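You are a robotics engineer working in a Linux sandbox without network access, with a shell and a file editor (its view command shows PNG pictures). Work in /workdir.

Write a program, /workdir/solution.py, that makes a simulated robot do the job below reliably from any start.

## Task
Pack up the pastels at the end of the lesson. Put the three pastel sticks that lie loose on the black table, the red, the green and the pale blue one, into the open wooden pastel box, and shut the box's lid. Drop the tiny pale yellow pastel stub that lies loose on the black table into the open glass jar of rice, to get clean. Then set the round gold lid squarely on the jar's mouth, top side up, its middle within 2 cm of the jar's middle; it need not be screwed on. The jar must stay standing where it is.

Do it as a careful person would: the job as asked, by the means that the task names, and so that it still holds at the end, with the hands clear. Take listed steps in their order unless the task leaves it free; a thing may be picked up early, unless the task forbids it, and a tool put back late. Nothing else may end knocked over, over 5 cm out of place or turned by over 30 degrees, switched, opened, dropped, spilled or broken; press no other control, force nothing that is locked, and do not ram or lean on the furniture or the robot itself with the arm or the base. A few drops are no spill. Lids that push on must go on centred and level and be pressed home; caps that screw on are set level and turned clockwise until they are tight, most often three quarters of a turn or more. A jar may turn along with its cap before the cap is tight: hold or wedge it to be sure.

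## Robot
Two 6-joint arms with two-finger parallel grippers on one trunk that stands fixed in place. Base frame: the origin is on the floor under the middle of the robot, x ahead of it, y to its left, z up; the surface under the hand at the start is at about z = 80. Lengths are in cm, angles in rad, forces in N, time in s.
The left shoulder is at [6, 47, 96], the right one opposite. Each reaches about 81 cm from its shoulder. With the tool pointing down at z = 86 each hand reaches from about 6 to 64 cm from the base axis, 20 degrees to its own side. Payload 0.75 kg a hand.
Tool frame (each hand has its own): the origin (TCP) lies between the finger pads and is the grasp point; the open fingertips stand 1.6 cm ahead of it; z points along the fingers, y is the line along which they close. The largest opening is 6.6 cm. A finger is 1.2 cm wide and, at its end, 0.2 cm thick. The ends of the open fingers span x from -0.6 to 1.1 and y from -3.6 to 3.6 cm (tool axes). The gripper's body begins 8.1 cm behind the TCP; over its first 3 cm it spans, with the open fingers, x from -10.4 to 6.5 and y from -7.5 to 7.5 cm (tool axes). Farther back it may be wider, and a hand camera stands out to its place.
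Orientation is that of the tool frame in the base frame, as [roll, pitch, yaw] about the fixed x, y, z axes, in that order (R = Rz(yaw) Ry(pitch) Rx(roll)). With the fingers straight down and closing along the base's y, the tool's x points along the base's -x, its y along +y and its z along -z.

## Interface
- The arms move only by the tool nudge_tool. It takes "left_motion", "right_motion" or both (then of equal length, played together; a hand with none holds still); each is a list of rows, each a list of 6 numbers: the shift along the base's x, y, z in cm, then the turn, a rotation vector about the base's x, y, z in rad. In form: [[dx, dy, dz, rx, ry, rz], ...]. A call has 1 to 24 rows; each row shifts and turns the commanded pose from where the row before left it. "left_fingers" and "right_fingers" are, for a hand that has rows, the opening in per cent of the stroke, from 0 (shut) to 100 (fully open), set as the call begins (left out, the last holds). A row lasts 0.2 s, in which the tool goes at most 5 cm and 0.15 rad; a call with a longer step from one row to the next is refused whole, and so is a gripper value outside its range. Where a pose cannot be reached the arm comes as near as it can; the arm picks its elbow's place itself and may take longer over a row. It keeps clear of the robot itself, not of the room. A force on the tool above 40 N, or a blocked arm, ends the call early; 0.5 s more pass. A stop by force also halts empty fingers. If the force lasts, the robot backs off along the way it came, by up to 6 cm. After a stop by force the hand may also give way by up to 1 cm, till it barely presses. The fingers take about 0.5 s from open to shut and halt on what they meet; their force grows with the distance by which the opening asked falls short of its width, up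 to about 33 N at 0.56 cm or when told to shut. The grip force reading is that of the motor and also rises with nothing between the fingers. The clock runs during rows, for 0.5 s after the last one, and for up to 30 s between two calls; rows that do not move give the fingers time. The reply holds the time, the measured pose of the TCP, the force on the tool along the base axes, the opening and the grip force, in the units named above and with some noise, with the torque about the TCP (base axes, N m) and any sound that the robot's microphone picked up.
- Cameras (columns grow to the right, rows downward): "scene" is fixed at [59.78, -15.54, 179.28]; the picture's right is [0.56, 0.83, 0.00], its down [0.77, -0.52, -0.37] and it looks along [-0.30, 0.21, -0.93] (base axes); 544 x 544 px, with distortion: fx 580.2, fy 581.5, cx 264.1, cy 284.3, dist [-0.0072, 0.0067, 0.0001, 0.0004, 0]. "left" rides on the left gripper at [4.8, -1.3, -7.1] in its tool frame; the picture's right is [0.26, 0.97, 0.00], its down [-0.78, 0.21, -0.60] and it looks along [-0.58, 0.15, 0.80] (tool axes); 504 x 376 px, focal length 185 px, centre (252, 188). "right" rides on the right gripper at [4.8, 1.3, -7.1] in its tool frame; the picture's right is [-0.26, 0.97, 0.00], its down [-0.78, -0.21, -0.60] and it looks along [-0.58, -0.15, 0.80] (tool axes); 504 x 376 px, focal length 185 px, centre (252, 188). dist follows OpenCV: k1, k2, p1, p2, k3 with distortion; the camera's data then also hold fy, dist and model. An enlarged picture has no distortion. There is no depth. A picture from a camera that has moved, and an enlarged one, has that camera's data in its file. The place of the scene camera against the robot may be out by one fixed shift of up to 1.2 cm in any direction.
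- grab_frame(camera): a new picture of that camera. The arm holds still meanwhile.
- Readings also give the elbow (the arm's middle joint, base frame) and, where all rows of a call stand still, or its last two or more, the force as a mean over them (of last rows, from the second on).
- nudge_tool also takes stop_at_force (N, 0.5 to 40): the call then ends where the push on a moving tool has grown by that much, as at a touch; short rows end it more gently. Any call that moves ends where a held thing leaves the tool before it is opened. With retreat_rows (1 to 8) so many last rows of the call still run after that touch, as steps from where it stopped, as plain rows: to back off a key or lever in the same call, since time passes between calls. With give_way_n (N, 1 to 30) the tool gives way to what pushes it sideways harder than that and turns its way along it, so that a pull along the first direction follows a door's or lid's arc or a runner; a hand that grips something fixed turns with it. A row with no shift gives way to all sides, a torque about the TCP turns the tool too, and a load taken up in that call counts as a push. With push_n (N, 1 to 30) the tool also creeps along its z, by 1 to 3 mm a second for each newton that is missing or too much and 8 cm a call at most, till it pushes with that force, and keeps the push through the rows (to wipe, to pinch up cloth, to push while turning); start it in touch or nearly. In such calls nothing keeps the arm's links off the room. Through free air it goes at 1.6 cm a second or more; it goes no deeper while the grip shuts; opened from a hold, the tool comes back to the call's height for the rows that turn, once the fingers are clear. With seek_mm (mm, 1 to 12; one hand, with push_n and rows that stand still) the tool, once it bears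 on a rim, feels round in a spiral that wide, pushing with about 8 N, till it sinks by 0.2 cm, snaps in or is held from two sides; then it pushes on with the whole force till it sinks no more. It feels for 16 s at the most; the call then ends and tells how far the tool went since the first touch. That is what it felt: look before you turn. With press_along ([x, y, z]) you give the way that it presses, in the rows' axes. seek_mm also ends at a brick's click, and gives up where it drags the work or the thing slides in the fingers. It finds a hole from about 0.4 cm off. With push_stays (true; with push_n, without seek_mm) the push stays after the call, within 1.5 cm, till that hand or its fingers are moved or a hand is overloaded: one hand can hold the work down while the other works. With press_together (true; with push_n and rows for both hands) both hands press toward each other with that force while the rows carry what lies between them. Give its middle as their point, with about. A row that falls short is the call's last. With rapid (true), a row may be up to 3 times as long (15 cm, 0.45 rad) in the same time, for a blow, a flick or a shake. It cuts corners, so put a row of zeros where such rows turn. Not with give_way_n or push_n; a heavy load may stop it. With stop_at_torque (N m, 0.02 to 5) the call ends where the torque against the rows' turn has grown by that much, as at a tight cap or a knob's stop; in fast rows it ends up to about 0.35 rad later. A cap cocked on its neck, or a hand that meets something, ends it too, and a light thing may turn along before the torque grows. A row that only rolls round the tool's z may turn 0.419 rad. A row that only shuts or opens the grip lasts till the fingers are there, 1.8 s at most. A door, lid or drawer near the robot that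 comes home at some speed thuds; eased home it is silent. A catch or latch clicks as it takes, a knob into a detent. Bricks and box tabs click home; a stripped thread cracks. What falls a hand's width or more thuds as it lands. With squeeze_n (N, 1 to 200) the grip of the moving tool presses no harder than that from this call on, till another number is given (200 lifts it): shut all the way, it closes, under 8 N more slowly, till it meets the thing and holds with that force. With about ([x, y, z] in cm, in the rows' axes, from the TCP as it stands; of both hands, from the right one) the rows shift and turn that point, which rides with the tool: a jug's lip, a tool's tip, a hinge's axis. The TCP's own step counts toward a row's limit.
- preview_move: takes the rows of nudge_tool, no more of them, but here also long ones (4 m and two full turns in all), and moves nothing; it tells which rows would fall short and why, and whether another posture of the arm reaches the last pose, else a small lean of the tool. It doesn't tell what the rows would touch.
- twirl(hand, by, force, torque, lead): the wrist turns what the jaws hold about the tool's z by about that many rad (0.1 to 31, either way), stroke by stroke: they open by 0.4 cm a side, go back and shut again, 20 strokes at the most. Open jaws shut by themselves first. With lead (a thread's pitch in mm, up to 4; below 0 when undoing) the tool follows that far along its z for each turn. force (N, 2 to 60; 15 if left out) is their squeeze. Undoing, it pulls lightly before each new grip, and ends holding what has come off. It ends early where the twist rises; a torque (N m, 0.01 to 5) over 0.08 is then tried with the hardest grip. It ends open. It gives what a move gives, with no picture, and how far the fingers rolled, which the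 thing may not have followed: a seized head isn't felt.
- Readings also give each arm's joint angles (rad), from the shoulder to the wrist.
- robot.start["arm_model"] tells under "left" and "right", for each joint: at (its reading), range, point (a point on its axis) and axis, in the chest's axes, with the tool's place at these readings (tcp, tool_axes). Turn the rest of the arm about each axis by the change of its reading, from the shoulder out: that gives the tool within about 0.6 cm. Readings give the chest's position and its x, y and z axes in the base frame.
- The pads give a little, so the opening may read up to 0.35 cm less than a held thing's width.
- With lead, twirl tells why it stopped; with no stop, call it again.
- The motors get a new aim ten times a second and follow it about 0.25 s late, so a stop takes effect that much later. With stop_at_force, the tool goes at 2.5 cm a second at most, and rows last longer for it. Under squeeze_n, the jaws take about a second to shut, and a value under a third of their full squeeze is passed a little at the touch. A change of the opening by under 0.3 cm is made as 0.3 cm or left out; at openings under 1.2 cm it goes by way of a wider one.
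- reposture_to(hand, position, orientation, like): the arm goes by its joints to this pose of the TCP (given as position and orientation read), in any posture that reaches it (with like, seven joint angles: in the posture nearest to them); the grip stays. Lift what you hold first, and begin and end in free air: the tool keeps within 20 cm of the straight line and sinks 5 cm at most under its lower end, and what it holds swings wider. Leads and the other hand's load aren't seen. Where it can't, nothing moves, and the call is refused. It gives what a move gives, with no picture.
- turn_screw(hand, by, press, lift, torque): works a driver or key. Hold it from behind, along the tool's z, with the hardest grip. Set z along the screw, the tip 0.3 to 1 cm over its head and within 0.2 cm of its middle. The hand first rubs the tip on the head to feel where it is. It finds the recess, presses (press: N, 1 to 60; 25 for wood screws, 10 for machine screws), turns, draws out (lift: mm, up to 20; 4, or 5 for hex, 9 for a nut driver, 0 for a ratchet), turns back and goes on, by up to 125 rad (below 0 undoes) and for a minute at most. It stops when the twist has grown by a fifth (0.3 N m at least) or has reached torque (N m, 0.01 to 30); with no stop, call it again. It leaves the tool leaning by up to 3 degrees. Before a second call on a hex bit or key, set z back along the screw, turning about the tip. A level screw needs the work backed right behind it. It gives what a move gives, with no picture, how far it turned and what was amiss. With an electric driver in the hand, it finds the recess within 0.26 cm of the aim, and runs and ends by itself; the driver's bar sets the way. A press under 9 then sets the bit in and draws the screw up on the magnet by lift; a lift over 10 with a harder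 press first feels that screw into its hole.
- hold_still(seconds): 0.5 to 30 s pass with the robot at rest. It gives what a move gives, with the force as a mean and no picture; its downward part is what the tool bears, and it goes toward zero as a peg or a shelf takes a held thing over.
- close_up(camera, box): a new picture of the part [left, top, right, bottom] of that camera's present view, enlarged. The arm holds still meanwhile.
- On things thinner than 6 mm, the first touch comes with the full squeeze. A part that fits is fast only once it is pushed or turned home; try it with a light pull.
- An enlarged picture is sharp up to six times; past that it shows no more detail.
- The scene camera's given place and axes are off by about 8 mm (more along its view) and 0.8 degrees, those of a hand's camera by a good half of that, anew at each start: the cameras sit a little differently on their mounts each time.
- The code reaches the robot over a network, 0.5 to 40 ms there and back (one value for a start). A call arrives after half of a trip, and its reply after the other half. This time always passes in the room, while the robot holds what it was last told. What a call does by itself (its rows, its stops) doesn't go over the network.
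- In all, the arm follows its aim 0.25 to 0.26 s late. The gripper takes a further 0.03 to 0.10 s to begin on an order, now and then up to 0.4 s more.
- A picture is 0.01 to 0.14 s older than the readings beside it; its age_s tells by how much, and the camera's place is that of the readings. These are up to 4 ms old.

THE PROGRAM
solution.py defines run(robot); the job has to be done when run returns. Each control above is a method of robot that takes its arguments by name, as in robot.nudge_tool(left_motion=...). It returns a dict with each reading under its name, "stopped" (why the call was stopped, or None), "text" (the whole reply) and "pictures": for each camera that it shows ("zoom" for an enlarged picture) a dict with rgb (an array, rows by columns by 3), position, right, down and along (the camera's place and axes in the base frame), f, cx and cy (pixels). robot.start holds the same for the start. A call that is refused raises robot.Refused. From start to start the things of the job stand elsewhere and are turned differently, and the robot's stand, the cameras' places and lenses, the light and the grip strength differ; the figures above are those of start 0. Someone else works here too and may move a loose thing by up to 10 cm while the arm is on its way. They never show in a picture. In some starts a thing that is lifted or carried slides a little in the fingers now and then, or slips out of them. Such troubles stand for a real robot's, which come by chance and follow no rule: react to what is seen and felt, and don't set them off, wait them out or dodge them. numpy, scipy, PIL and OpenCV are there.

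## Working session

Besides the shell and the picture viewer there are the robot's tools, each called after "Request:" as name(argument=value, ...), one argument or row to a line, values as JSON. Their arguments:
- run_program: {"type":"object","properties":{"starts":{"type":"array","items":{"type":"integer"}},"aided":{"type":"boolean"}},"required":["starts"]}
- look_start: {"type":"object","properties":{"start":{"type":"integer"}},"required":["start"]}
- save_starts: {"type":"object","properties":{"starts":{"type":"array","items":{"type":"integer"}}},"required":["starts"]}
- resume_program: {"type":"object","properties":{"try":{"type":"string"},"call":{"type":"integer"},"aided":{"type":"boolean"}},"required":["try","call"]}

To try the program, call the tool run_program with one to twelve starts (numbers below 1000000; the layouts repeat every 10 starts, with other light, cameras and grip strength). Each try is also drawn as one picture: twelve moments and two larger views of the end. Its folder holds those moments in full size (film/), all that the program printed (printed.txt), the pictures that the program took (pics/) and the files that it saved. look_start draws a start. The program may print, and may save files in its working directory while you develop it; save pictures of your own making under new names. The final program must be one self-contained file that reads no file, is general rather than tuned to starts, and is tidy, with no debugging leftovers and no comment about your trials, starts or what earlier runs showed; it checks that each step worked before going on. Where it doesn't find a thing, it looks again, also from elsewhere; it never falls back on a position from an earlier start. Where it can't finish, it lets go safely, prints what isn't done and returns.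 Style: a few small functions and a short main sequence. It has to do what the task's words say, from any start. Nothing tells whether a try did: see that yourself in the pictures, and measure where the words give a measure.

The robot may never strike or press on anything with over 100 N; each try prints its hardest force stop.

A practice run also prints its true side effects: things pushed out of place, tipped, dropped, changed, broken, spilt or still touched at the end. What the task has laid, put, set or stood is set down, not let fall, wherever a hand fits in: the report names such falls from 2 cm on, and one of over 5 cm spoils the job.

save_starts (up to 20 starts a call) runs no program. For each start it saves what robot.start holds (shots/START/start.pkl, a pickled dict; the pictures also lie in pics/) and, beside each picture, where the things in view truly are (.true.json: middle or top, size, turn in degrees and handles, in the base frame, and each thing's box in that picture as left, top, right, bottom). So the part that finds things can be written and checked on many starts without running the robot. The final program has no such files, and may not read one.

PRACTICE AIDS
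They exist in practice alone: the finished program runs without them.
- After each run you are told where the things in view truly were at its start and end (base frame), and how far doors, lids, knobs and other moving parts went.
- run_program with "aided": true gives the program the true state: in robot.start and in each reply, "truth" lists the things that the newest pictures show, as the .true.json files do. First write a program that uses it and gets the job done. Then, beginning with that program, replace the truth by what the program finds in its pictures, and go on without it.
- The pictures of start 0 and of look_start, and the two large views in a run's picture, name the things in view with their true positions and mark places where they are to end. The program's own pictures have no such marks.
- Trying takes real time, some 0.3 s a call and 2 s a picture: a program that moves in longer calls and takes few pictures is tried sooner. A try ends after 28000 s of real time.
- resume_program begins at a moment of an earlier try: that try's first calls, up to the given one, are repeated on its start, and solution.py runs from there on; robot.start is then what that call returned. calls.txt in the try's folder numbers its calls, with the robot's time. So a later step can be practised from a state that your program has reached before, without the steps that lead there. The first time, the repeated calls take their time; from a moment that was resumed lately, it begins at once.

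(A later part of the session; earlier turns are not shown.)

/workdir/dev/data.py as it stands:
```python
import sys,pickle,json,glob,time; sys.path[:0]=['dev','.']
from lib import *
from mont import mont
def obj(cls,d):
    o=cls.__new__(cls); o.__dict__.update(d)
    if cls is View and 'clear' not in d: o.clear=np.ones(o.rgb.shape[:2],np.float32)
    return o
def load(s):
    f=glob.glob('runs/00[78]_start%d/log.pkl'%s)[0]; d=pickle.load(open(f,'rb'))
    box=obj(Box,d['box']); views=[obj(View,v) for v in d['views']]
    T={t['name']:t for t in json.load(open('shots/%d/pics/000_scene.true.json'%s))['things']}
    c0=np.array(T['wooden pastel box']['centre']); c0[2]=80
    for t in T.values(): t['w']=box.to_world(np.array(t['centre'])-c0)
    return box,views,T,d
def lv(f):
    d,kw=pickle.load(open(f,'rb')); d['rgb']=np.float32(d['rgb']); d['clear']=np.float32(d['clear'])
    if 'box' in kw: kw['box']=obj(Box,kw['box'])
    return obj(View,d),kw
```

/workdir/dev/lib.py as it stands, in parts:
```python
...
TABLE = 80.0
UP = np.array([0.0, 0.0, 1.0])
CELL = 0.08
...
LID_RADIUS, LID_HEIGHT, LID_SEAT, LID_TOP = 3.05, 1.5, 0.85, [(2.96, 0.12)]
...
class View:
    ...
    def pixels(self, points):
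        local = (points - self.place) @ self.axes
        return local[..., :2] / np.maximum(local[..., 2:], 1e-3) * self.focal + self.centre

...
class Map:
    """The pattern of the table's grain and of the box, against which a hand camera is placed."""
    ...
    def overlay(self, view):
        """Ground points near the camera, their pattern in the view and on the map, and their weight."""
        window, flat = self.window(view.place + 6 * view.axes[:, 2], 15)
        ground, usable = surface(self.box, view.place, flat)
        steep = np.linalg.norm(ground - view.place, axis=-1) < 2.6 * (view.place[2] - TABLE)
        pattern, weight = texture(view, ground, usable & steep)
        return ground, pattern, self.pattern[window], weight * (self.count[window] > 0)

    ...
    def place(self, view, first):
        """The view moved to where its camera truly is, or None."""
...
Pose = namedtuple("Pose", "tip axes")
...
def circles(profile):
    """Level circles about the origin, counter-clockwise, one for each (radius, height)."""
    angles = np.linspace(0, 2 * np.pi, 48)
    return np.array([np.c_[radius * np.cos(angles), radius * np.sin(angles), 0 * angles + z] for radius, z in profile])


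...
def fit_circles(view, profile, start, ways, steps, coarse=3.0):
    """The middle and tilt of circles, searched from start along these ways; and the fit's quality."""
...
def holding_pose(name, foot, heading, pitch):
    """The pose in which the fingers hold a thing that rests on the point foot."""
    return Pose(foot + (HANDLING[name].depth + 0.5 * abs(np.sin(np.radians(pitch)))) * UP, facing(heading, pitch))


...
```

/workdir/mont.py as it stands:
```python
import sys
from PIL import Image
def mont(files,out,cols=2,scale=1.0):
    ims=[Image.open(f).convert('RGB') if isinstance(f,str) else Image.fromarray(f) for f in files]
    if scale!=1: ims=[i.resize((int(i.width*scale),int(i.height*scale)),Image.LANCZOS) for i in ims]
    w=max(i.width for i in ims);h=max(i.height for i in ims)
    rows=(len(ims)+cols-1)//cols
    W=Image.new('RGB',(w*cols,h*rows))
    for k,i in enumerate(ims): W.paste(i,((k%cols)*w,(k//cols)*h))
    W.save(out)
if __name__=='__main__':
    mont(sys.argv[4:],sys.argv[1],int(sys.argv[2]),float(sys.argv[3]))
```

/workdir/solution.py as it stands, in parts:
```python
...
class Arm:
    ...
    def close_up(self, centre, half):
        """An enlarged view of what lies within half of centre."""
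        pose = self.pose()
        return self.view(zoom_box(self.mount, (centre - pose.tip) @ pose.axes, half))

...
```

View /workdir/runs/021_start2222/film.png

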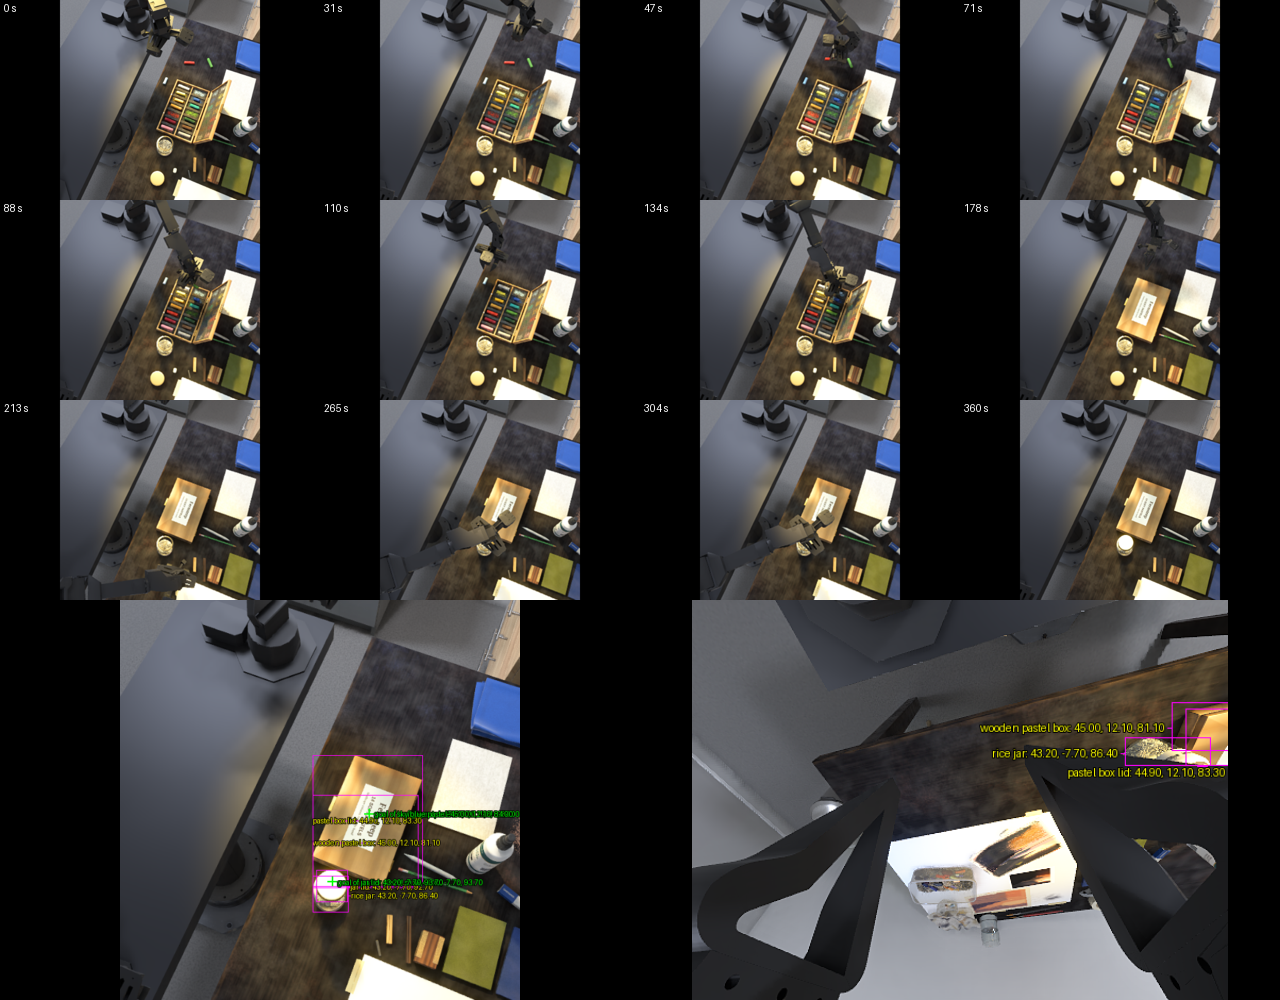

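```bash
cd /workdir; cat > dev/t33.py <<'E'
from data import *
ims=[]
for s in sys.argv[1:]:
  for f in sorted(glob.glob('runs/%s/v*_held.pkl'%s)):
    v,kw=lv(f)
    if kw['name']!='lid': continue
    here=Pose(*kw['pose']); pitch=np.degrees(np.arcsin(-here.axes[2,0])); across=here.axes[:,1]
    top = here.tip + LID_HEIGHT * UP - holding_pose("lid", np.zeros(3), 0, pitch).tip
    ways = np.array([np.r_[0.9 * np.cross(across, UP), 0, 0, 0], np.r_[0.9 * UP, 0, 0, 0], np.r_[0, 0, 0, 0.3 * across]])
    fit, support = fit_circles(v, LID_TOP, np.r_[top, 0, 0, 0], ways, 23)
    fit2, s2 = fit_circles(v, LID_TOP, fit, np.diag([0.3, 0.3, 0.3, 0.12, 0.12, 0])[:5], 7, 2.0)
    B=np.array([np.cross(across,UP),across,UP])
    print(f[5:],B@(fit[:3]-top),np.degrees(B@fit[3:]),round(support,2),'|',B@(fit2[:3]-top),np.degrees(B@fit2[3:]),round(s2,2))
    im=np.uint8(v.rgb).copy()
    for q,c in ((fit,(0,255,0)),(fit2,(255,0,0))):
        pts=circles(LID_TOP)[0]@Rotation.from_rotvec(-q[3:]).as_matrix()+q[:3]
        for p in v.pixels(pts): cv2.circle(im,tuple(np.int32(p)),2,c,-1)
    ims.append(im)
ims+= [ims[0]*0]*(-len(ims)%4)
cv2.imwrite('pics/m.png',cv2.resize(np.vstack([np.hstack(ims[i:i+4]) for i in range(0,len(ims),4)]),None,fx=.8,fy=.8,interpolation=cv2.INTER_AREA)[...,::-1])
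E
python3 dev/t33.py 021_start2222 021_start2000
```

```text
021_start2222/v071_held.pkl [0.14 0.   0.18] [ 0.  -1.1 -0. ] 0.69 | [0.12 0.02 0.26] [ 0.8   0.36 -0.  ] 0.71
021_start2222/v072_held.pkl [0.17 0.   0.15] [-0.   -0.34 -0.  ] 0.69 | [0.18 0.04 0.16] [-1.13  0.01 -0.  ] 0.7
021_start2222/v073_held.pkl [-0.24  0.    0.35] [ 0.   -8.28 -0.  ] 0.39 | [-0.47 -0.01  0.76] [-4.59 -4.06 -0.  ] 0.6
021_start2222/v084_held.pkl [0.3  0.   0.82] [0.   3.75 0.01] 0.36 | [0.31 0.09 0.6 ] [-7.46  2.83  0.01] 0.69
021_start2222/v095_held.pkl [0.32 0.   0.63] [0.   2.74 0.01] 0.42 | [0.27 0.03 0.5 ] [-3.86  1.39  0.01] 0.66
021_start2222/v096_held.pkl [0.18 0.   0.63] [-0.   -2.57 -0.  ] 0.46 | [0.24 0.05 0.53] [-5.13 -0.39 -0.  ] 0.73
021_start2222/v097_held.pkl [0.25 0.   0.55] [ 0.   -0.63 -0.  ] 0.72 | [0.23 0.01 0.57] [-0.61 -0.06 -0.  ] 0.74
021_start2000/v071_held.pkl [-0.13 -0.    0.33] [-0.    1.77 -0.  ] 0.67 | [-0.04  0.03  0.17] [-0.57 -0.55 -0.  ] 0.78
021_start2000/v072_held.pkl [-0.04  0.    0.18] [ 0.   -1.35 -0.  ] 0.66 | [-0.21 -0.02  0.3 ] [ 1.71 -1.98 -0.  ] 0.72
021_start2000/v073_held.pkl [0.05 0.   0.23] [-0.   8.7  0. ] 0.67 | [ 0.08 -0.03  0.27] [2.31 9.74 0.  ] 0.79
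021_start2000/v076_held.pkl [ 0.01 -0.    0.26] [-0.    0.46 -0.  ] 0.75 | [0.02 0.03 0.28] [-0.48  1.61 -0.  ] 0.79
021_start2000/v077_held.pkl [-0.08  0.    0.41] [0.  2.7 0. ] 0.68 | [0.   0.03 0.29] [-0.22  0.97  0.  ] 0.73
021_start2000/v078_held.pkl [ 0.01 -0.    0.57] [-0.    3.21 -0.01] 0.49 | [ 0.05 -0.09  0.55] [ 6.31  3.35 -0.01] 0.76
021_start2000/v081_held.pkl [0.03 0.   0.64] [0.   2.74 0.01] 0.5 | [ 0.06 -0.1   0.57] [7.15 3.99 0.01] 0.74
021_start2000/v082_held.pkl [-0.01  0.    0.58] [0.   1.26 0.  ] 0.44 | [-0.02 -0.09  0.6 ] [6.76 1.24 0.  ] 0.75
021_start2000/v083_held.pkl [-0.03  0.    0.63] [-0.    0.29  0.  ] 0.7 | [-0.12  0.02  0.64] [ 0.46 -1.12  0.  ] 0.74
```

View /workdir/pics/m.png

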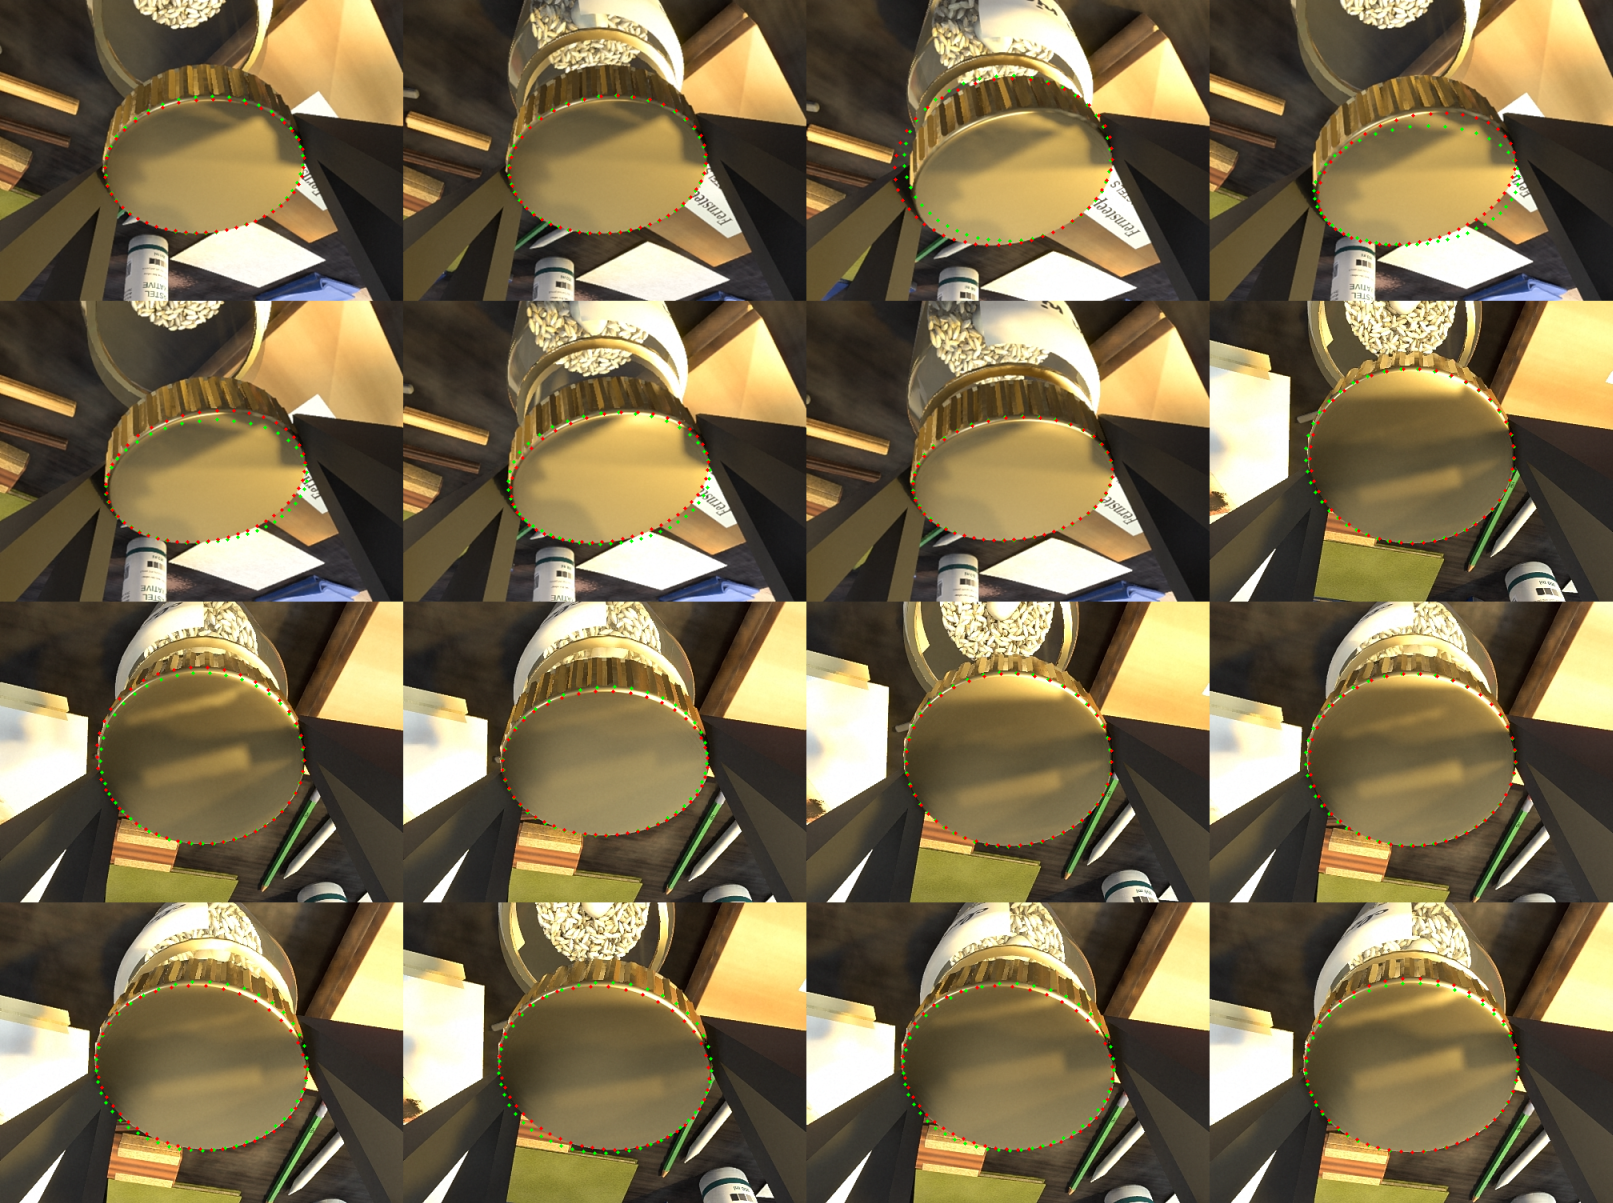

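```bash
cd /workdir; cat > dev/t34.py <<'E'
from data import *
ims=[]
fs=[f for f in sorted(glob.glob('runs/021_start*/v*_held.pkl')+glob.glob('runs/018_start*/v*_held.pkl'))]
E=[]
for f in fs:
    v,kw=lv(f)
    if kw['name']!='lid': continue
    here=Pose(*kw['pose']); pitch=np.degrees(np.arcsin(-here.axes[2,0])); across=here.axes[:,1]; ahead=np.cross(across,UP)
    top = here.tip + LID_HEIGHT * UP - holding_pose("lid", np.zeros(3), 0, pitch).tip
    ways = np.array([np.r_[0.9 * ahead, 0, 0, 0], np.r_[0.9 * UP, 0, 0, 0], np.r_[0, 0, 0, 0.3 * across]])
    fit, support = fit_circles(v, LID_TOP, np.r_[top, 0, 0, 0], ways, 23)
    ways = np.array([np.r_[0.7 * ahead, 0, 0, 0], np.r_[0.7 * UP, 0, 0, 0], np.r_[0, 0, 0, 0.27 * across], np.r_[0, 0, 0, 0.18 * ahead]])
    t0=time.time(); fit2, s2 = fit_circles(v, LID_TOP, np.r_[top+0.3*UP, 0, 0, 0], ways, 13, float(sys.argv[1])); t0=time.time()-t0
    B=np.array([ahead,across,UP])
    print(f[5:],round(pitch),B@(fit[:3]-top),np.degrees(B@fit[3:])[1].round(1),round(support,2),'|',B@(fit2[:3]-top),np.degrees(B@fit2[3:])[:2].round(1),round(s2,2),'  <<<' if s2<support-0.03 or s2<0.6 else '')
print(t0)
E
python3 dev/t34.py 3.5; grep -h INRICE runs/01[5-9]*/log.txt runs/02*/log.txt | sort | uniq -c
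```

```text
018_start1010/v071_held.pkl 0 [-0.02 -0.    0.15] 2.1 0.69 | [-0.02 -0.    0.15] [0. 2.] 0.69 
018_start1010/v072_held.pkl 1 [-0.03 -0.    0.08] -0.9 0.68 | [-0.04 -0.    0.1 ] [ 1.1 -0.5] 0.71 
018_start1010/v073_held.pkl 2 [-0.02 -0.    0.09] 0.4 0.7 | [-0.02 -0.    0.05] [ 1.1 -0.6] 0.75 
018_start331/v079_held.pkl 0 [-0.04  0.    0.07] -0.3 0.63 | [-0.07  0.    0.14] [2.7 0.1] 0.7 
018_start331/v080_held.pkl 0 [0.08 0.   0.  ] 0.9 0.62 | [-0.05  0.    0.06] [ 2.7 -0.8] 0.72 
018_start331/v081_held.pkl -1 [-0.07 -0.    0.11] 0.3 0.64 | [-0.09 -0.    0.15] [2.  0.4] 0.7 
018_start447/v071_held.pkl 15 [ 0.02 -0.   -0.08] 0.0 0.73 | [ 0.02 -0.   -0.07] [0.3 0.2] 0.73 
018_start447/v072_held.pkl 15 [ 0.02 -0.   -0.15] -2.0 0.7 | [ 0.03 -0.   -0.09] [ 0.1 -0.4] 0.74 
018_start447/v073_held.pkl 16 [-0.04  0.    0.11] -1.5 0.61 | [0.02 0.   0.1 ] [-2.3 -1.1] 0.72 
018_start447/v076_held.pkl 15 [-0.04  0.    0.12] -1.9 0.62 | [0.02 0.   0.11] [-2.6 -1.7] 0.69 
018_start447/v077_held.pkl 13 [0.  0.  0.1] -0.1 0.62 | [0.07 0.   0.08] [-2.1  0.2] 0.72 
018_start447/v078_held.pkl 13 [ 0.15 -0.    0.2 ] -0.4 0.72 | [ 0.16 -0.    0.21] [ 0.8 -0.7] 0.73 
018_start668/v071_held.pkl 14 [0.08 0.   0.02] 0.3 0.66 | [-0.39 -0.   -0.09] [ -1.3 -10.8] 0.53   <<<
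018_start668/v072_held.pkl 15 [0.04 0.   0.11] 0.5 0.65 | [-0.01  0.    0.1 ] [ 0.7 -0.1] 0.68 
018_start668/v073_held.pkl 15 [-0.02  0.    0.17] -1.5 0.72 | [-0.02  0.    0.17] [-0.1 -1.5] 0.72 
018_start774/v071_held.pkl 15 [-0.08 -0.   -0.08] -1.6 0.7 | [-0.08 -0.   -0.07] [ 0.5 -1. ] 0.7 
018_start774/v072_held.pkl 14 [-0.05  0.   -0.1 ] -0.3 0.74 | [-0.06  0.   -0.09] [ 0.8 -0.1] 0.75 
018_start774/v073_held.pkl 14 [-0.06 -0.   -0.05] -1.1 0.76 | [-0.06 -0.   -0.07] [ 1.  -1.5] 0.77 
018_start886/v071_held.pkl 14 [ 0.12 -0.    0.07] 0.7 0.72 | [ 0.11 -0.    0.08] [0.8 0.7] 0.75 
018_start886/v072_held.pkl 15 [ 0.11 -0.    0.06] -0.5 0.7 | [ 0.1  -0.    0.07] [ 0.5 -0.3] 0.71 
018_start886/v073_held.pkl 16 [ 0.08 -0.    0.13] 0.5 0.69 | [ 0.09 -0.    0.13] [-0.7  0.2] 0.71 
018_start886/v076_held.pkl 14 [0.1  0.   0.14] 1.6 0.72 | [0.09 0.   0.15] [-0.4  1.6] 0.72 
018_start886/v077_held.pkl 16 [ 0.08 -0.    0.14] 0.5 0.69 | [ 0.09 -0.    0.13] [-0.7  0.5] 0.7 
018_start886/v078_held.pkl 17 [0.03 0.   0.13] 1.4 0.72 | [0.02 0.   0.14] [0.2 1.5] 0.72 
021_start2000/v071_held.pkl 0 [-0.13 -0.    0.33] 1.8 0.67 | [-0.07 -0.    0.17] [ 0.5 -1.3] 0.73 
021_start2000/v072_held.pkl 2 [-0.04  0.    0.18] -1.4 0.66 | [-0.05  0.    0.19] [ 0.4 -1.5] 0.67 
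021_start2000/v073_held.pkl 2 [0.05 0.   0.23] 8.7 0.67 | [0.04 0.   0.33] [ 2.5 10.3] 0.76 
021_start2000/v076_held.pkl -1 [ 0.01 -0.    0.26] 0.5 0.75 | [-0.02 -0.    0.28] [0.8 0.8] 0.75 
021_start2000/v077_held.pkl 0 [-0.08  0.    0.41] 2.7 0.68 | [0.03 0.   0.3 ] [0.8 2.2] 0.69 
021_start2000/v078_held.pkl 0 [ 0.01 -0.    0.57] 3.2 0.49 | [-0.02 -0.    0.57] [4.2 3.2] 0.69 
021_start2000/v081_held.pkl 0 [0.03 0.   0.64] 2.7 0.5 | [0.02 0.   0.61] [4.7 4. ] 0.68 
021_start2000/v082_held.pkl 3 [-0.01  0.    0.58] 1.3 0.44 | [-0.08  0.    0.63] [4.8 1.3] 0.65 
021_start2000/v083_held.pkl 3 [-0.03  0.    0.63] 0.3 0.7 | [-0.04  0.    0.64] [0.6 0.5] 0.71 
021_start2111/v076_held.pkl 0 [ 0.08 -0.    0.21] 0.6 0.69 | [ 0.06 -0.    0.22] [0.6 0.8] 0.69 
021_start2111/v077_held.pkl 0 [-0.06 -0.    0.29] -0.1 0.73 | [-0.06 -0.    0.29] [-0.2 -0.1] 0.73 
021_start2111/v078_held.pkl 0 [-0.32  0.    0.29] -0.2 0.74 | [-0.31  0.    0.27] [-0.7 -0.4] 0.74 
021_start2222/v071_held.pkl 15 [0.14 0.   0.18] -1.1 0.69 | [0.13 0.   0.23] [0.7 0.1] 0.7 
021_start2222/v072_held.pkl 14 [0.17 0.   0.15] -0.3 0.69 | [0.23 0.   0.12] [-0.6 -0.7] 0.69 
021_start2222/v073_held.pkl 14 [-0.24  0.    0.35] -8.3 0.39 | [0.31 0.   0.56] [-6.2  2.2] 0.64 
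021_start2222/v084_held.pkl 15 [0.3  0.   0.82] 3.8 0.36 | [0.31 0.   0.59] [-6.   2.2] 0.59   <<<
021_start2222/v095_held.pkl 15 [0.32 0.   0.63] 2.7 0.42 | [0.39 0.   0.42] [-3.8  0.5] 0.59   <<<
021_start2222/v096_held.pkl 18 [0.18 0.   0.63] -2.6 0.46 | [0.25 0.   0.51] [-4.  -1.7] 0.67 
021_start2222/v097_held.pkl 18 [0.25 0.   0.55] -0.6 0.72 | [0.24 0.   0.55] [-0.5 -0.5] 0.74 
021_start2333/v071_held.pkl 0 [0.16 0.   0.1 ] 1.4 0.59 | [0.14 0.   0.12] [0.7 1.6] 0.6   <<<
021_start2333/v072_held.pkl 1 [0.08 0.   0.03] -2.9 0.61 | [0.08 0.   0.02] [-0.2 -2.9] 0.61 
021_start2333/v073_held.pkl 1 [0.07 0.   0.04] -3.0 0.63 | [0.07 0.   0.04] [-0.3 -3. ] 0.63 
021_start2444/v071_held.pkl 15 [0.1  0.   0.02] -0.0 0.66 | [0.1  0.   0.02] [-0.7  0.1] 0.67 
021_start2444/v072_held.pkl 15 [ 0.11 -0.    0.02] -0.1 0.73 | [ 0.05 -0.    0.07] [0.2 0.5] 0.73 
021_start2444/v073_held.pkl 15 [0.02 0.   0.17] -2.6 0.77 | [0.03 0.   0.16] [-0.7 -2.7] 0.77 
021_start2555/v071_held.pkl 24 [ 0.06 -0.   -0.13] 0.0 0.68 | [-0.06 -0.   -0.09] [ 0.3 -0.5] 0.73 
021_start2555/v072_held.pkl 23 [-0.02  0.   -0.12] 0.5 0.69 | [-0.05  0.   -0.1 ] [0.3 0.7] 0.7 
021_start2555/v073_held.pkl 23 [-0.04  0.   -0.12] -0.4 0.69 | [-0.04  0.   -0.12] [ 0.1 -0.4] 0.69 
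021_start2666/v071_held.pkl 15 [-0.04 -0.   -0.05] -1.5 0.72 | [-0.04 -0.   -0.05] [-0.  -1.5] 0.72 
021_start2666/v072_held.pkl 14 [-0.03 -0.   -0.04] -0.2 0.75 | [-0.04 -0.   -0.03] [ 0.6 -0.1] 0.76 
021_start2666/v073_held.pkl 14 [-0.06 -0.   -0.04] -0.8 0.79 | [-0.06 -0.   -0.04] [ 0.1 -0.6] 0.79 
021_start2777/v071_held.pkl 15 [ 0.04 -0.   -0.06] 0.6 0.71 | [ 0.04 -0.   -0.06] [0.7 0.7] 0.72 
021_start2777/v072_held.pkl 15 [ 0.01 -0.   -0.09] -1.3 0.7 | [ 0.03 -0.   -0.04] [1.1 0.1] 0.74 
021_start2777/v073_held.pkl 16 [0. 0. 0.] -5.1 0.54 | [-0.1  0.   0.1] [ 3.4 -4.7] 0.75 
021_start2777/v076_held.pkl 15 [-0.07  0.    0.1 ] -4.1 0.55 | [-0.08  0.    0.08] [ 3.1 -4.7] 0.74 
021_start2777/v077_held.pkl 11 [0.03 0.   0.03] -0.0 0.51 | [-0.01  0.    0.03] [ 2.8 -0.9] 0.72 
021_start2777/v078_held.pkl 11 [-0.02  0.    0.07] 0.4 0.7 | [-0.01  0.    0.06] [0.4 0.2] 0.71 
021_start2888/v071_held.pkl 15 [-0.07  0.    0.15] -1.0 0.66 | [-0.08  0.    0.15] [ 0.6 -0.7] 0.68 
021_start2888/v072_held.pkl 14 [-0.04  0.    0.12] -0.8 0.68 | [-0.06  0.    0.15] [ 0.8 -0. ] 0.69 
021_start2888/v073_held.pkl 14 [-0.07  0.    0.18] -1.2 0.7 | [-0.04  0.    0.18] [-0.1 -0.8] 0.7 
021_start2999/v071_held.pkl 0 [0.01 0.   0.23] 0.7 0.64 | [0.01 0.   0.23] [-0.1  0.7] 0.64 
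021_start2999/v072_held.pkl 1 [-0.06  0.    0.15] -3.0 0.65 | [-0.1   0.    0.31] [0.8 0.1] 0.65 
021_start2999/v073_held.pkl 1 [-0.07  0.    0.14] -2.9 0.68 | [-0.07  0.    0.16] [ 0.6 -2.7] 0.68 
021_start3103/v071_held.pkl 0 [0.   0.   0.09] -0.0 0.65 | [0.  0.  0.1] [0.6 0.1] 0.67 
021_start3103/v072_held.pkl -1 [0.   0.   0.11] 0.2 0.69 | [-0.    0.    0.12] [0.7 0.3] 0.71 
021_start3103/v073_held.pkl 0 [-0.05  0.    0.11] -1.5 0.67 | [-0.05  0.    0.12] [ 0.7 -1.4] 0.68 
021_start3209/v071_held.pkl 0 [-0.06  0.   -0.02] -0.4 0.67 | [-0.07 -0.    0.02] [ 0.9 -0.1] 0.67 
021_start3209/v072_held.pkl 0 [-0.08  0.   -0.03] -1.6 0.7 | [-0.1 -0.   0. ] [ 0.7 -1.3] 0.71 
021_start3209/v073_held.pkl -1 [-0.05  0.   -0.02] -0.8 0.72 | [-0.08  0.   -0.02] [ 0.2 -1.7] 0.71 
0.4937758445739746
      1 INRICE False 0.46
      1 INRICE False 0.71
      4 INRICE True 0.02
      5 INRICE True 0.03
      9 INRICE True 0.04
      7 INRICE True 0.05
      2 INRICE True 0.06
      2 INRICE True 0.07
      4 INRICE True 0.08
```

```bash
cd /workdir; awk '/LOOKS/{n++} n>=3' runs/021_start2444/log.txt | sed -n 1,45p | cut -c1-170
```

```text
LOOKS (np.False_, array([-0.24,  0.16], dtype=float32)) 10.64
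   grip left 6.6 -> 6.6 0.1
  travel left t 136.3 [53.92 13.65 96.43] height 89.0 fold 1 gap 2.4 rows 30
   arrived [ 0.06 -0.3  -0.22]
   move [53.92 13.65 96.43] err [ 0.03  0.06 -0.03] [-0.25  0.58  0.17] [-18.0, 2.4, 2.5]
  look left [54.1  13.51 96.82] shift [ 0.47 -1.92 -0.59] turn [ 1.52 -0.28 -2.23] new [ 0.13 -0.17  0.42] [-0.12  0.03  0.2 ] area 133
   box agreement 0.56
   move [53.9  12.65 96.43] err [0.03 0.08 0.13] [-0.33  0.05 -0.27] [-18.2, 5.2, 2.8]
   move [53.83  6.75 96.43] err [-0.09  0.16 -0.15] [-0.14 -0.36 -0.15] [-17.6, 7.3, 2.0]
   grip left 3.0 -> 3.01 0.1
   move [49.76  6.8  96.78] err [-0.07 -0.02 -0.16] [0.11 0.6  0.14] [18.3, -5.7, -6.2]
   move [45.98  6.84 96.34] err [-0.05  0.02 -0.05] [ 0.13  0.11 -0.16] [14.7, -6.2, -7.9]
   move [42.45  6.66 94.9 ] err [ 0.03  0.16 -0.06] [-0.17  0.2   0.05] [14.1, -6.9, -8.0]
   grip left 6.6 -> 6.6 0.1
   move [41.63  6.08 94.61] err [0.12 0.08 0.06] [-0.15  0.18  0.04] [-2.3, 3.9, -9.4]
   move [38.67  5.65 91.96] err [ 0.13 -0.07  0.03] [-0.02  0.12 -0.32] [14.4, -6.6, -7.8]
   move [36.52  5.23 88.57] err [-0.02  0.11 -0.08] [ 0.16 -0.28 -0.32] [13.5, -7.6, -8.1]
  look left [36.41  5.9  88.48] shift [ 0.38 -1.36 -0.61] turn [ 1.   -0.8  -2.38] new [ 0.09 -0.02  0.06] [-0.02 -0.08  0.46] area 136
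   move [35.86  5.8  86.85] err [-0.09 -0.04 -0.02] [ 0.2  -0.28 -0.19] [13.2, -8.1, -7.4]
   move [35.51  6.11 85.64] err [-0.14 -0.1   0.06] [-0.03 -0.21 -0.15] [4.1, -1.5, 3.7]
   move [35.46  9.51 85.27] err [-0.04 -0.07 -0.05] [-0.09  0.34  0.13] [10.7, -8.9, -9.9]
   move [35.48 11.01 90.27] err [ 0.03 -0.05  0.01] [-0.1  -0.3   0.12] [-1.8, -1.2, -9.6]
   grip left 0 -> 0.0 25.9
  travel left t 172.2 [34.45  0.88 87.8 ] height 84.5 fold 0 gap 3.72 rows 19
   arrived [-0.08 -0.04 -0.16]
   move [34.45  0.88 87.8 ] err [-0.01  0.07  0.08] [0.33 0.24 0.04] [-0.8, 0.3, -5.8]
  look left [34.34  0.9  87.8 ] shift [ 1.02 -1.04 -0.49] turn [ 1.27 -1.44 -1.54] new [-0.1  -0.06 -0.06] [-0.08  0.09  0.04] area 177
   move [34.45  0.88 84.8 ] err [-0.34  0.14 -0.12] [0.23 0.32 0.2 ] [3.0, -4.5, 5.7]
   move [34.45  0.88 84.8 ] err [-0.24  0.16 -0.51] [ 0.53  0.45 -0.25] [-12.4, 18.5, 0.3]
   move [34.45  0.88 84.8 ] err [ 0.12 -0.   -0.14] [ 0.23 -0.25  0.07] [-1.4, 2.2, -7.2]
   move [34.45  0.88 84.16] err [0.14 0.05 0.07] [-0.13 -0.04 -0.05] [2.1, -3.8, 5.1]
   move [34.45  0.88 83.73] err [ 0.12  0.13 -0.03] [-0.14 -0.04  0.06] [3.0, -3.9, 6.0]
   move [34.45  0.88 83.2 ] err [0.1  0.07 0.41] [-0.3  -0.03 -0.05] [-1.0, 5.7, 12.4]
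   move [34.45  0.88 83.11] err [ 0.16 -0.13  0.53] [-0.38 -0.2   0.05] [-12.7, 25.0, 12.5]
   lower left 1.34 pressed 0.94
AJAR -0.16
   move [34.45  0.88 88.8 ] err [-0.14 -0.35 -1.26] [0.35 0.2  0.08] [-0.7, 1.3, -8.8]
plan stub right 0 105.26 3.2 30 cost 0.19
  travel left t 184.6 [ 24.  42. 109.] height 84.5 fold 0 gap 3.74 rows 24
   arrived [-0.22 -0.    0.33]
   move [ 24.  42. 109.] err [-0.29  0.15  0.22] [0.09 0.21 0.41] [9.1, -0.5, 10.0]
  travel right t 4.2 [ 33.36 -31.11  99.  ] height 84.5 fold 0 gap 7.96 rows 10
   arrived [ 0.29 -0.51 -0.17]
   move [ 33.36 -31.11  99.  ] err [-0.02  0.1  -0.2 ] [ 0.03  0.11 -0.09] [13.3, 6.6, 3.8]
calibrate right [-0.39  0.04  0.79] 0.53
```

```bash
cd /workdir; cat > dev/t35.py <<'E'
from data import *
import lib
lib.log=lambda *a:None
for s in sys.argv[1:]:
    d='runs/021_start'+s
    tiles=[lv(f) for f in sorted(glob.glob(d+'/v*_tile.pkl'))[:8]]
    box0=tiles[0][1]['box']; chart=Map(box0,[t[0] for t in tiles]); first=True
    for f in sorted(glob.glob(d+'/v*_look.pkl')):
        v,kw=lv(f)
        if kw['side']!='left': break
        chart.box=kw['box']; p=chart.place(v,first); first=False
        if p is None or kw['box'].opening<60: 
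            print(f[-13:-9],'closed',p and p.place); continue
        ground,pattern,known,weight=chart.overlay(p)
        m=np.float32((ground[...,2]>TABLE)*weight)
        if m.sum()<3000: continue
        r=cv2.matchTemplate(np.pad(known,15),pattern*m,cv2.TM_CCORR); w=cv2.minMaxLoc(r)[3]
        print(f[-13:-9],p.place,'box moved',-(np.array(w[::-1])-15)*CELL)
E
python3 dev/t35.py 2444 3209
```

```text
v010 [ 30.72  19.66 107.23] box moved [0. 0.]
v011 [41.22 21.32 96.18] box moved [0.08 0.  ]
v018 [36.8  -5.81 93.82] box moved [0. 0.]
v019 [37.06 -6.04 93.03] box moved [0. 0.]
v021 [36.99 -5.87 95.39] box moved [0. 0.]
v023 [37.12 14.72 91.23] box moved [0.   0.08]
v030 [36.03 -6.05 88.68] box moved [0. 0.]
v031 [36.04 -6.   87.52] box moved [0. 0.]
v033 [36.3  -6.26 90.09] box moved [0. 0.]
v038 [17.15 14.21 89.28] box moved [0. 0.]
v042 [37.18  4.92 90.31] box moved [0. 0.]
v043 [37.19  4.96 89.2 ] box moved [0. 0.]
v045 [37.22  4.89 91.81] box moved [0. 0.]
v047 [ 56.5   21.27 102.44] box moved [0.08 0.  ]
v048 closed [32.76 11.47 95.78]
v049 closed [29.95  2.69 96.47]
v010 [ 21.1   35.69 108.38] box moved [-0.08  0.  ]
v011 [27.43 29.48 96.53] box moved [0. 0.]
v014 [27.55 29.51 93.96] box moved [-0.08 -0.08]
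v018 [35.74  9.14 95.09] box moved [0. 0.]
v019 [35.73  9.18 93.49] box moved [0. 0.]
v021 [35.77  9.01 96.33] box moved [0. 0.]
v030 [32.46  9.52 90.91] box moved [0. 0.]
v031 [32.3   9.55 89.57] box moved [0. 0.]
v033 [32.43  9.42 92.24] box moved [0. 0.]
v035 [26.51 32.37 93.07] box moved [-0.08  0.  ]
v038 [25.88 31.07 89.75] box moved [-0.08  0.  ]
v042 [32.24 20.22 90.98] box moved [0. 0.]
v043 [32.14 20.62 89.28] box moved [-0.08  0.  ]
v045 [32.05 20.62 92.37] box moved [-0.08  0.08]
v047 [ 51.86  38.08 102.72] box moved [-0.4   0.16]
v048 closed [28.23 26.18 96.41]
v049 closed [25.8  18.78 97.3 ]
```

```bash
cd /workdir; awk '/plan blue/{n++} n>=1' runs/021_start3209/log.txt | sed -n 18,58p | cut -c1-170; grep -c . runs/021_start3209/calls.txt; ls runs/021_start3209/film runs/021_start3209/pics | head -40
```

```text
   grip left 0 -> 1.36 9.8
   move [21.22 21.86 83.86] err [-0.04 -0.06 -0.16] [-0.08  0.13 -0.46] [-2.8, 0.7, -10.5]
  travel left t 118.7 [40.96 22.27 84.56] height 87.5 fold 0 gap 2.0 rows 25
   arrived [-0.11  0.05  0.03]
   move [40.96 22.27 84.56] err [-0.03 -0.16 -0.09] [-0.2  -0.08 -0.11] [-1.2, 3.2, -8.9]
  look left [40.98 22.   84.52] shift [-2.88 -1.04  0.02] turn [-1.1   0.6   3.38] new [ 0.05 -0.11  0.04] [0.26 0.44 0.77] area 222
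   box agreement 0.72
   move [40.96 22.27 83.06] err [-0.17 -0.09  0.1 ] [ 0.15 -0.04 -0.21] [1.2, -2.5, 5.8]
   move [40.96 22.27 83.06] err [-0.03  0.08 -0.22] [0.16 0.19 0.07] [-11.3, 7.5, 2.8]
  look left [40.93 22.33 82.85] shift [-2.88 -1.06  0.03] turn [-1.09  0.57  3.38] new [-0.   -0.11  0.04] [0.18 0.33 0.47] area 193
   move [40.96 22.27 82.46] err [ 0.05  0.06 -0.11] [0.07 0.05 0.25] [2.2, -3.5, 6.1]
   move [40.96 22.27 81.85] err [-0.01  0.08 -0.22] [ 0.33  0.45 -0.04] [1.9, -1.1, 6.0]
   move [40.96 22.27 81.16] err [-0.07  0.08 -0.01] [-0.04  0.16 -0.03] [0.6, -1.9, 11.2]
   lower left -0.01 pressed 0
   grip left 1.89 -> 1.76 0.0
   move [40.93 22.37 86.09] err [-0.18 -0.09 -0.27] [-0.36  0.46 -0.06] [-2.4, 1.0, -9.1]
  look left [40.81 22.25 85.88] shift [-2.81 -1.08  0.09] turn [-1.12  0.81  3.61] new [ 0.1  -0.08  0.08] [0.15 0.4  0.64] area 231
LOOKS (np.False_, array([-0.1 , -0.07], dtype=float32)) 10.45
   grip left 6.6 -> 6.56 0.1
  travel left t 135.8 [49.9  29.38 96.43] height 101.0 fold 1 gap 1.88 rows 34
   arrived [-0.01 -0.02 -0.17]
   move [49.9  29.38 96.43] err [-0.03  0.03 -0.34] [ 0.2  -0.04 -0.23] [19.0, 2.5, -5.9]
  look left [49.86 29.62 95.95] shift [-2.81 -0.39  0.27] turn [-0.92  0.72  1.51] new [-0.04  0.2  -0.14] [ 0.09 -0.02  0.15] area 180
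   box agreement 0.37
   move [49.91 28.38 96.43] err [-0.09  0.01 -0.04] [ 0.11 -0.03 -0.04] [14.2, 2.2, -5.6]
   move [49.96 22.48 96.43] err [-0.03 -0.05  0.07] [-0.19 -0.03 -0.09] [-16.5, 3.1, 2.7]
   grip left 3.0 -> 2.96 0.0
   move [45.89 22.44 96.78] err [-0.11  0.05  0.07] [-0.06  0.15 -0.1 ] [16.6, 0.4, -5.1]
   move [42.11 22.41 96.34] err [-0.08 -0.    0.07] [ 0.2   0.   -0.43] [14.8, 0.0, -5.6]
   move [38.58 22.15 94.9 ] err [-0.02  0.06  0.11] [-0.59  0.12  0.03] [13.4, -0.1, -7.9]
   grip left 6.6 -> 6.6 0.3
   move [37.77 21.55 94.61] err [0.03 0.11 0.01] [-0.23  0.46  0.21] [-2.5, 1.0, -8.8]
   move [34.83 21.06 91.96] err [-0.04 -0.02  0.01] [ 0.17 -0.11 -0.36] [13.2, -0.8, -7.0]
   move [32.69 20.6  88.57] err [-0.08 -0.02 -0.04] [ 0.02  0.08 -0.23] [12.9, -1.7, -7.3]
  look left [32.89 20.06 88.52] shift [-2.52 -0.91  0.25] turn [-0.93  0.75  2.16] new [ 0.02  0.11 -0.08] [ 0.15 -0.07  0.12] area 151
   move [32.01 21.16 86.85] err [-0.09 -0.09  0.07] [ 0.03 -0.17 -0.36] [12.3, -2.4, -6.3]
   move [31.66 21.45 85.64] err [-0.02 -0.01  0.06] [-0.15 -0.61 -0.08] [3.8, -0.4, 5.0]
   move [31.54 24.85 85.27] err [-0.1  -0.07 -0.27] [0.4  1.   0.42] [5.9, -2.2, -0.5]
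   move [31.53 26.35 90.27] err [-0.11 -0.04 -0.06] [-0.14 -0.22 -0.35] [-2.0, -1.6, -8.4]
   grip left 0 -> 0.0 21.4
  travel left t 173.2 [30.71 16.21 87.8 ] height 84.5 fold 0 gap 3.06 rows 18
224
runs/021_start3209/film:
00_0s.png
01_23s.png
02_43s.png
03_60s.png
04_79s.png
05_97s.png
06_117s.png
07_142s.png
08_173s.png
09_203s.png
10_242s.png
11_277s.png

runs/021_start3209/pics:
000_left.json
000_left.png
000_right.json
000_right.png
000_scene.json
000_scene.png
001_zoom.json
001_zoom.png
003_zoom.json
003_zoom.png
004_zoom.json
004_zoom.png
006_zoom.json
006_zoom.png
007_scene.json
007_scene.png
008_zoom.json
008_zoom.png
009_scene.json
009_scene.png
010_zoom.json
010_zoom.png
011_zoom.json
011_zoom.png
012_zoom.json
```

```bash
cd /workdir; cat > dev/t36.py <<'E'
from data import *
ims=[]
for s in sys.argv[1:]:
    fs=[f for f in sorted(glob.glob('runs/021_start%s/v*_look.pkl'%s))]
    L=[lv(f) for f in fs]; L=[l for l in L if l[1]['side']=='left'][-4:]
    ims.append(np.hstack([np.uint8(l[0].rgb) for l in L]))
cv2.imwrite('pics/m.png',cv2.resize(np.vstack(ims),None,fx=.9,fy=.9,interpolation=cv2.INTER_AREA)[...,::-1])
E
python3 dev/t36.py 3209 2444 2888
```

```text
(no output)
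```

View /workdir/pics/m.png

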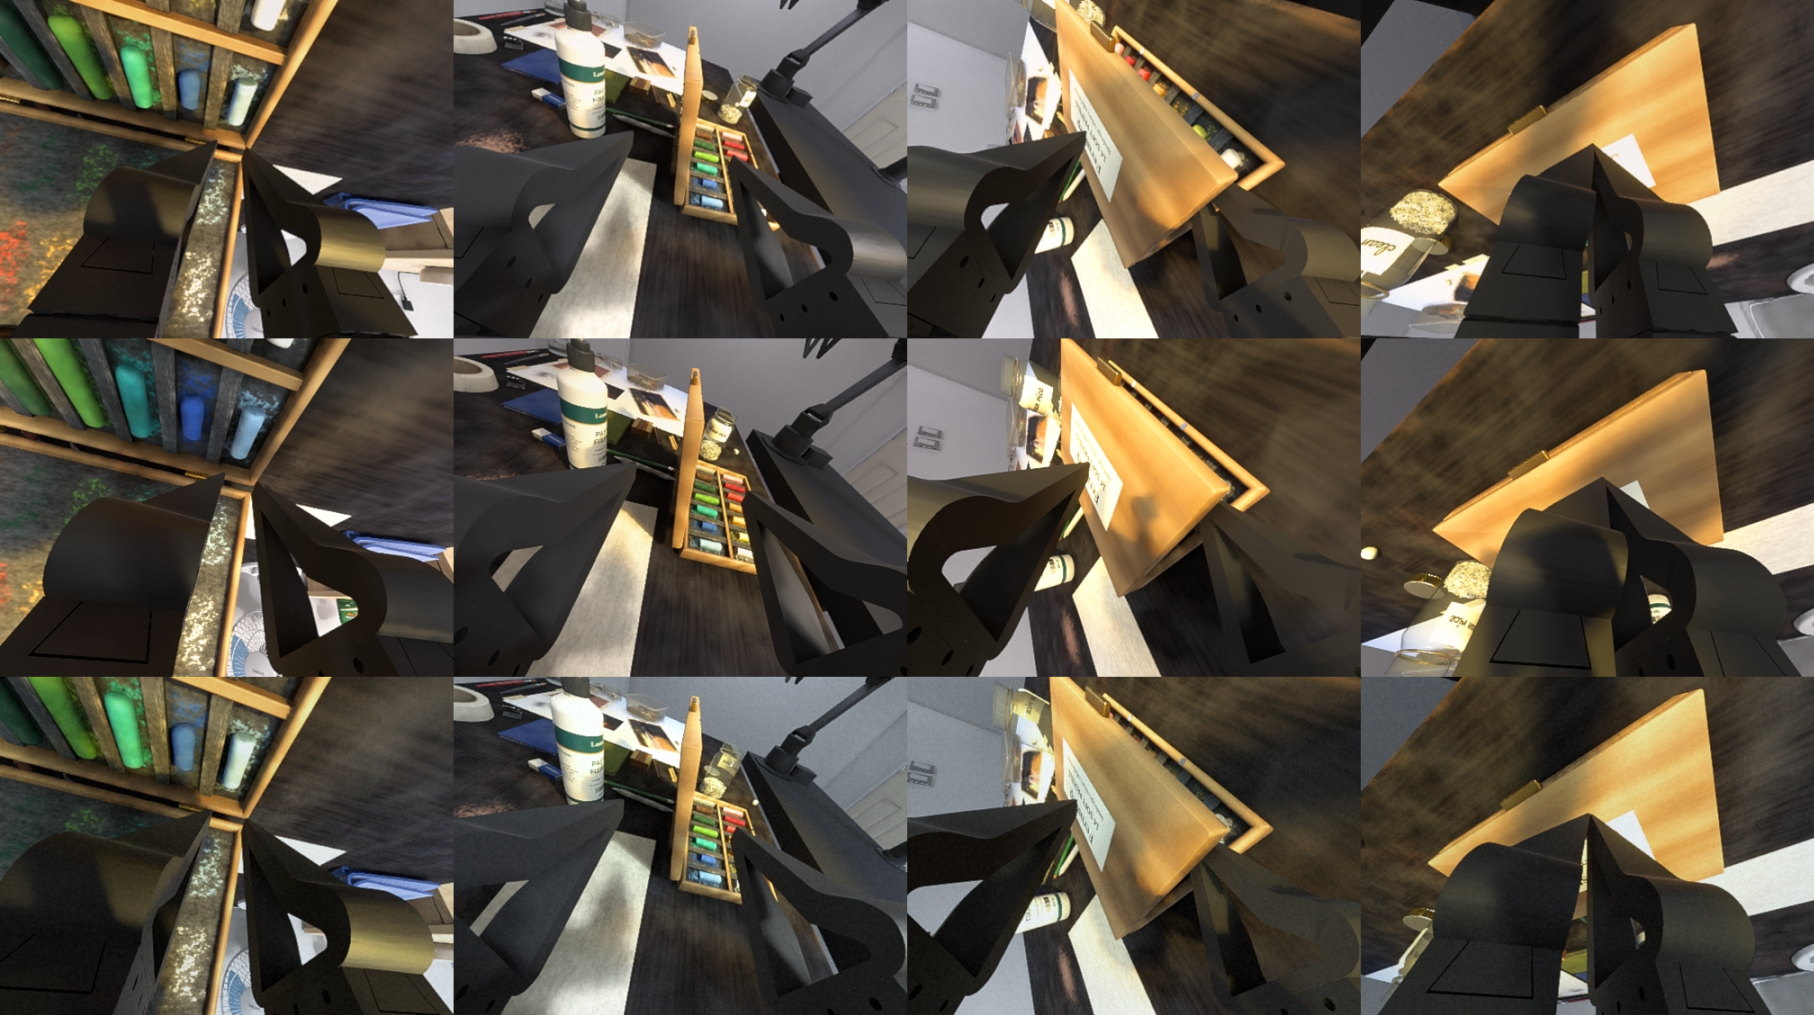

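```bash
cd /workdir; python3 - <<'E'
import pickle, numpy as np
N=pickle.load(open('runs/021_start3209/notes.pkl','rb'))
for i,(side,rows,opt,r) in enumerate(N):
    if 132<r['time']<150: print(i,side,len(rows),opt,r['time'],r['left_position'])
E
grep -n -E " 13[2-9]\.| 14[0-9]\." runs/021_start3209/calls.txt | cut -c1-120 | head -20; head -3 runs/021_start3209/calls.txt | cut -c1-200
```

```text
66 left 2 {'left_fingers': 28.636363636363637, 'squeeze_n': 12} 132.5 [43.44, 23.41, 82.63]
67 left 4 {} 133.8 [43.27, 23.33, 87.36]
68 left 2 {'left_fingers': 100, 'squeeze_n': 12} 135.8 [43.37, 23.35, 87.5]
69 left 24 {} 141.6 [39.18, 28.2, 93.31]
70 left 10 {} 144.2 [52.79, 32.04, 96.14]
71 left 1 {} 144.9 [52.69, 31.61, 95.64]
72 left 1 {} 146.2 [52.66, 30.38, 96.08]
73 left 6 {} 148.0 [52.77, 24.42, 96.19]
113:113 132.5 s nudge_tool
114:114 133.8 s nudge_tool
115:115 133.9 s grab_frame
116:116 134.4 s close_up
117:117 135.8 s nudge_tool
118:118 141.6 s nudge_tool
119:119 144.2 s nudge_tool
120:120 144.9 s nudge_tool
121:121 145.0 s grab_frame
122:122 146.2 s nudge_tool
123:123 148.0 s nudge_tool
1 0.1 s close_up
2 2.0 s nudge_tool
3 2.1 s close_up
```

```bash
cd /workdir; python3 - <<'E'
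import pickle, numpy as np
N=pickle.load(open('runs/021_start3209/notes.pkl','rb'))
rows=np.vstack([N[69][1],N[70][1]]).round(5).tolist()
open('solution.py','w').write('''
import cv2, numpy as np
ROWS=%r
def run(robot):
    ims=[]
    for i in range(0,len(ROWS),2):
        r=robot.nudge_tool(left_motion=ROWS[i:i+2])
        z=robot.close_up(camera="scene",box=[200,60,480,340])
        t={x['name']:x for x in z['truth']}
        print(i,r['left_position'],r['left_wrist_force'],t.get('wooden pastel box',{}).get('centre'),t.get('pastel box lid',{}).get('centre'))
        ims.append(cv2.resize(np.uint8(z['pictures']['zoom']['rgb']),(330,330)))
    ims+=[ims[0]*0]*(-len(ims)%%6)
    cv2.imwrite('trip.png',np.vstack([np.hstack(ims[i:i+6]) for i in range(0,len(ims),6)])[...,::-1])
'''%rows)
E
```

```text
(no output)
```

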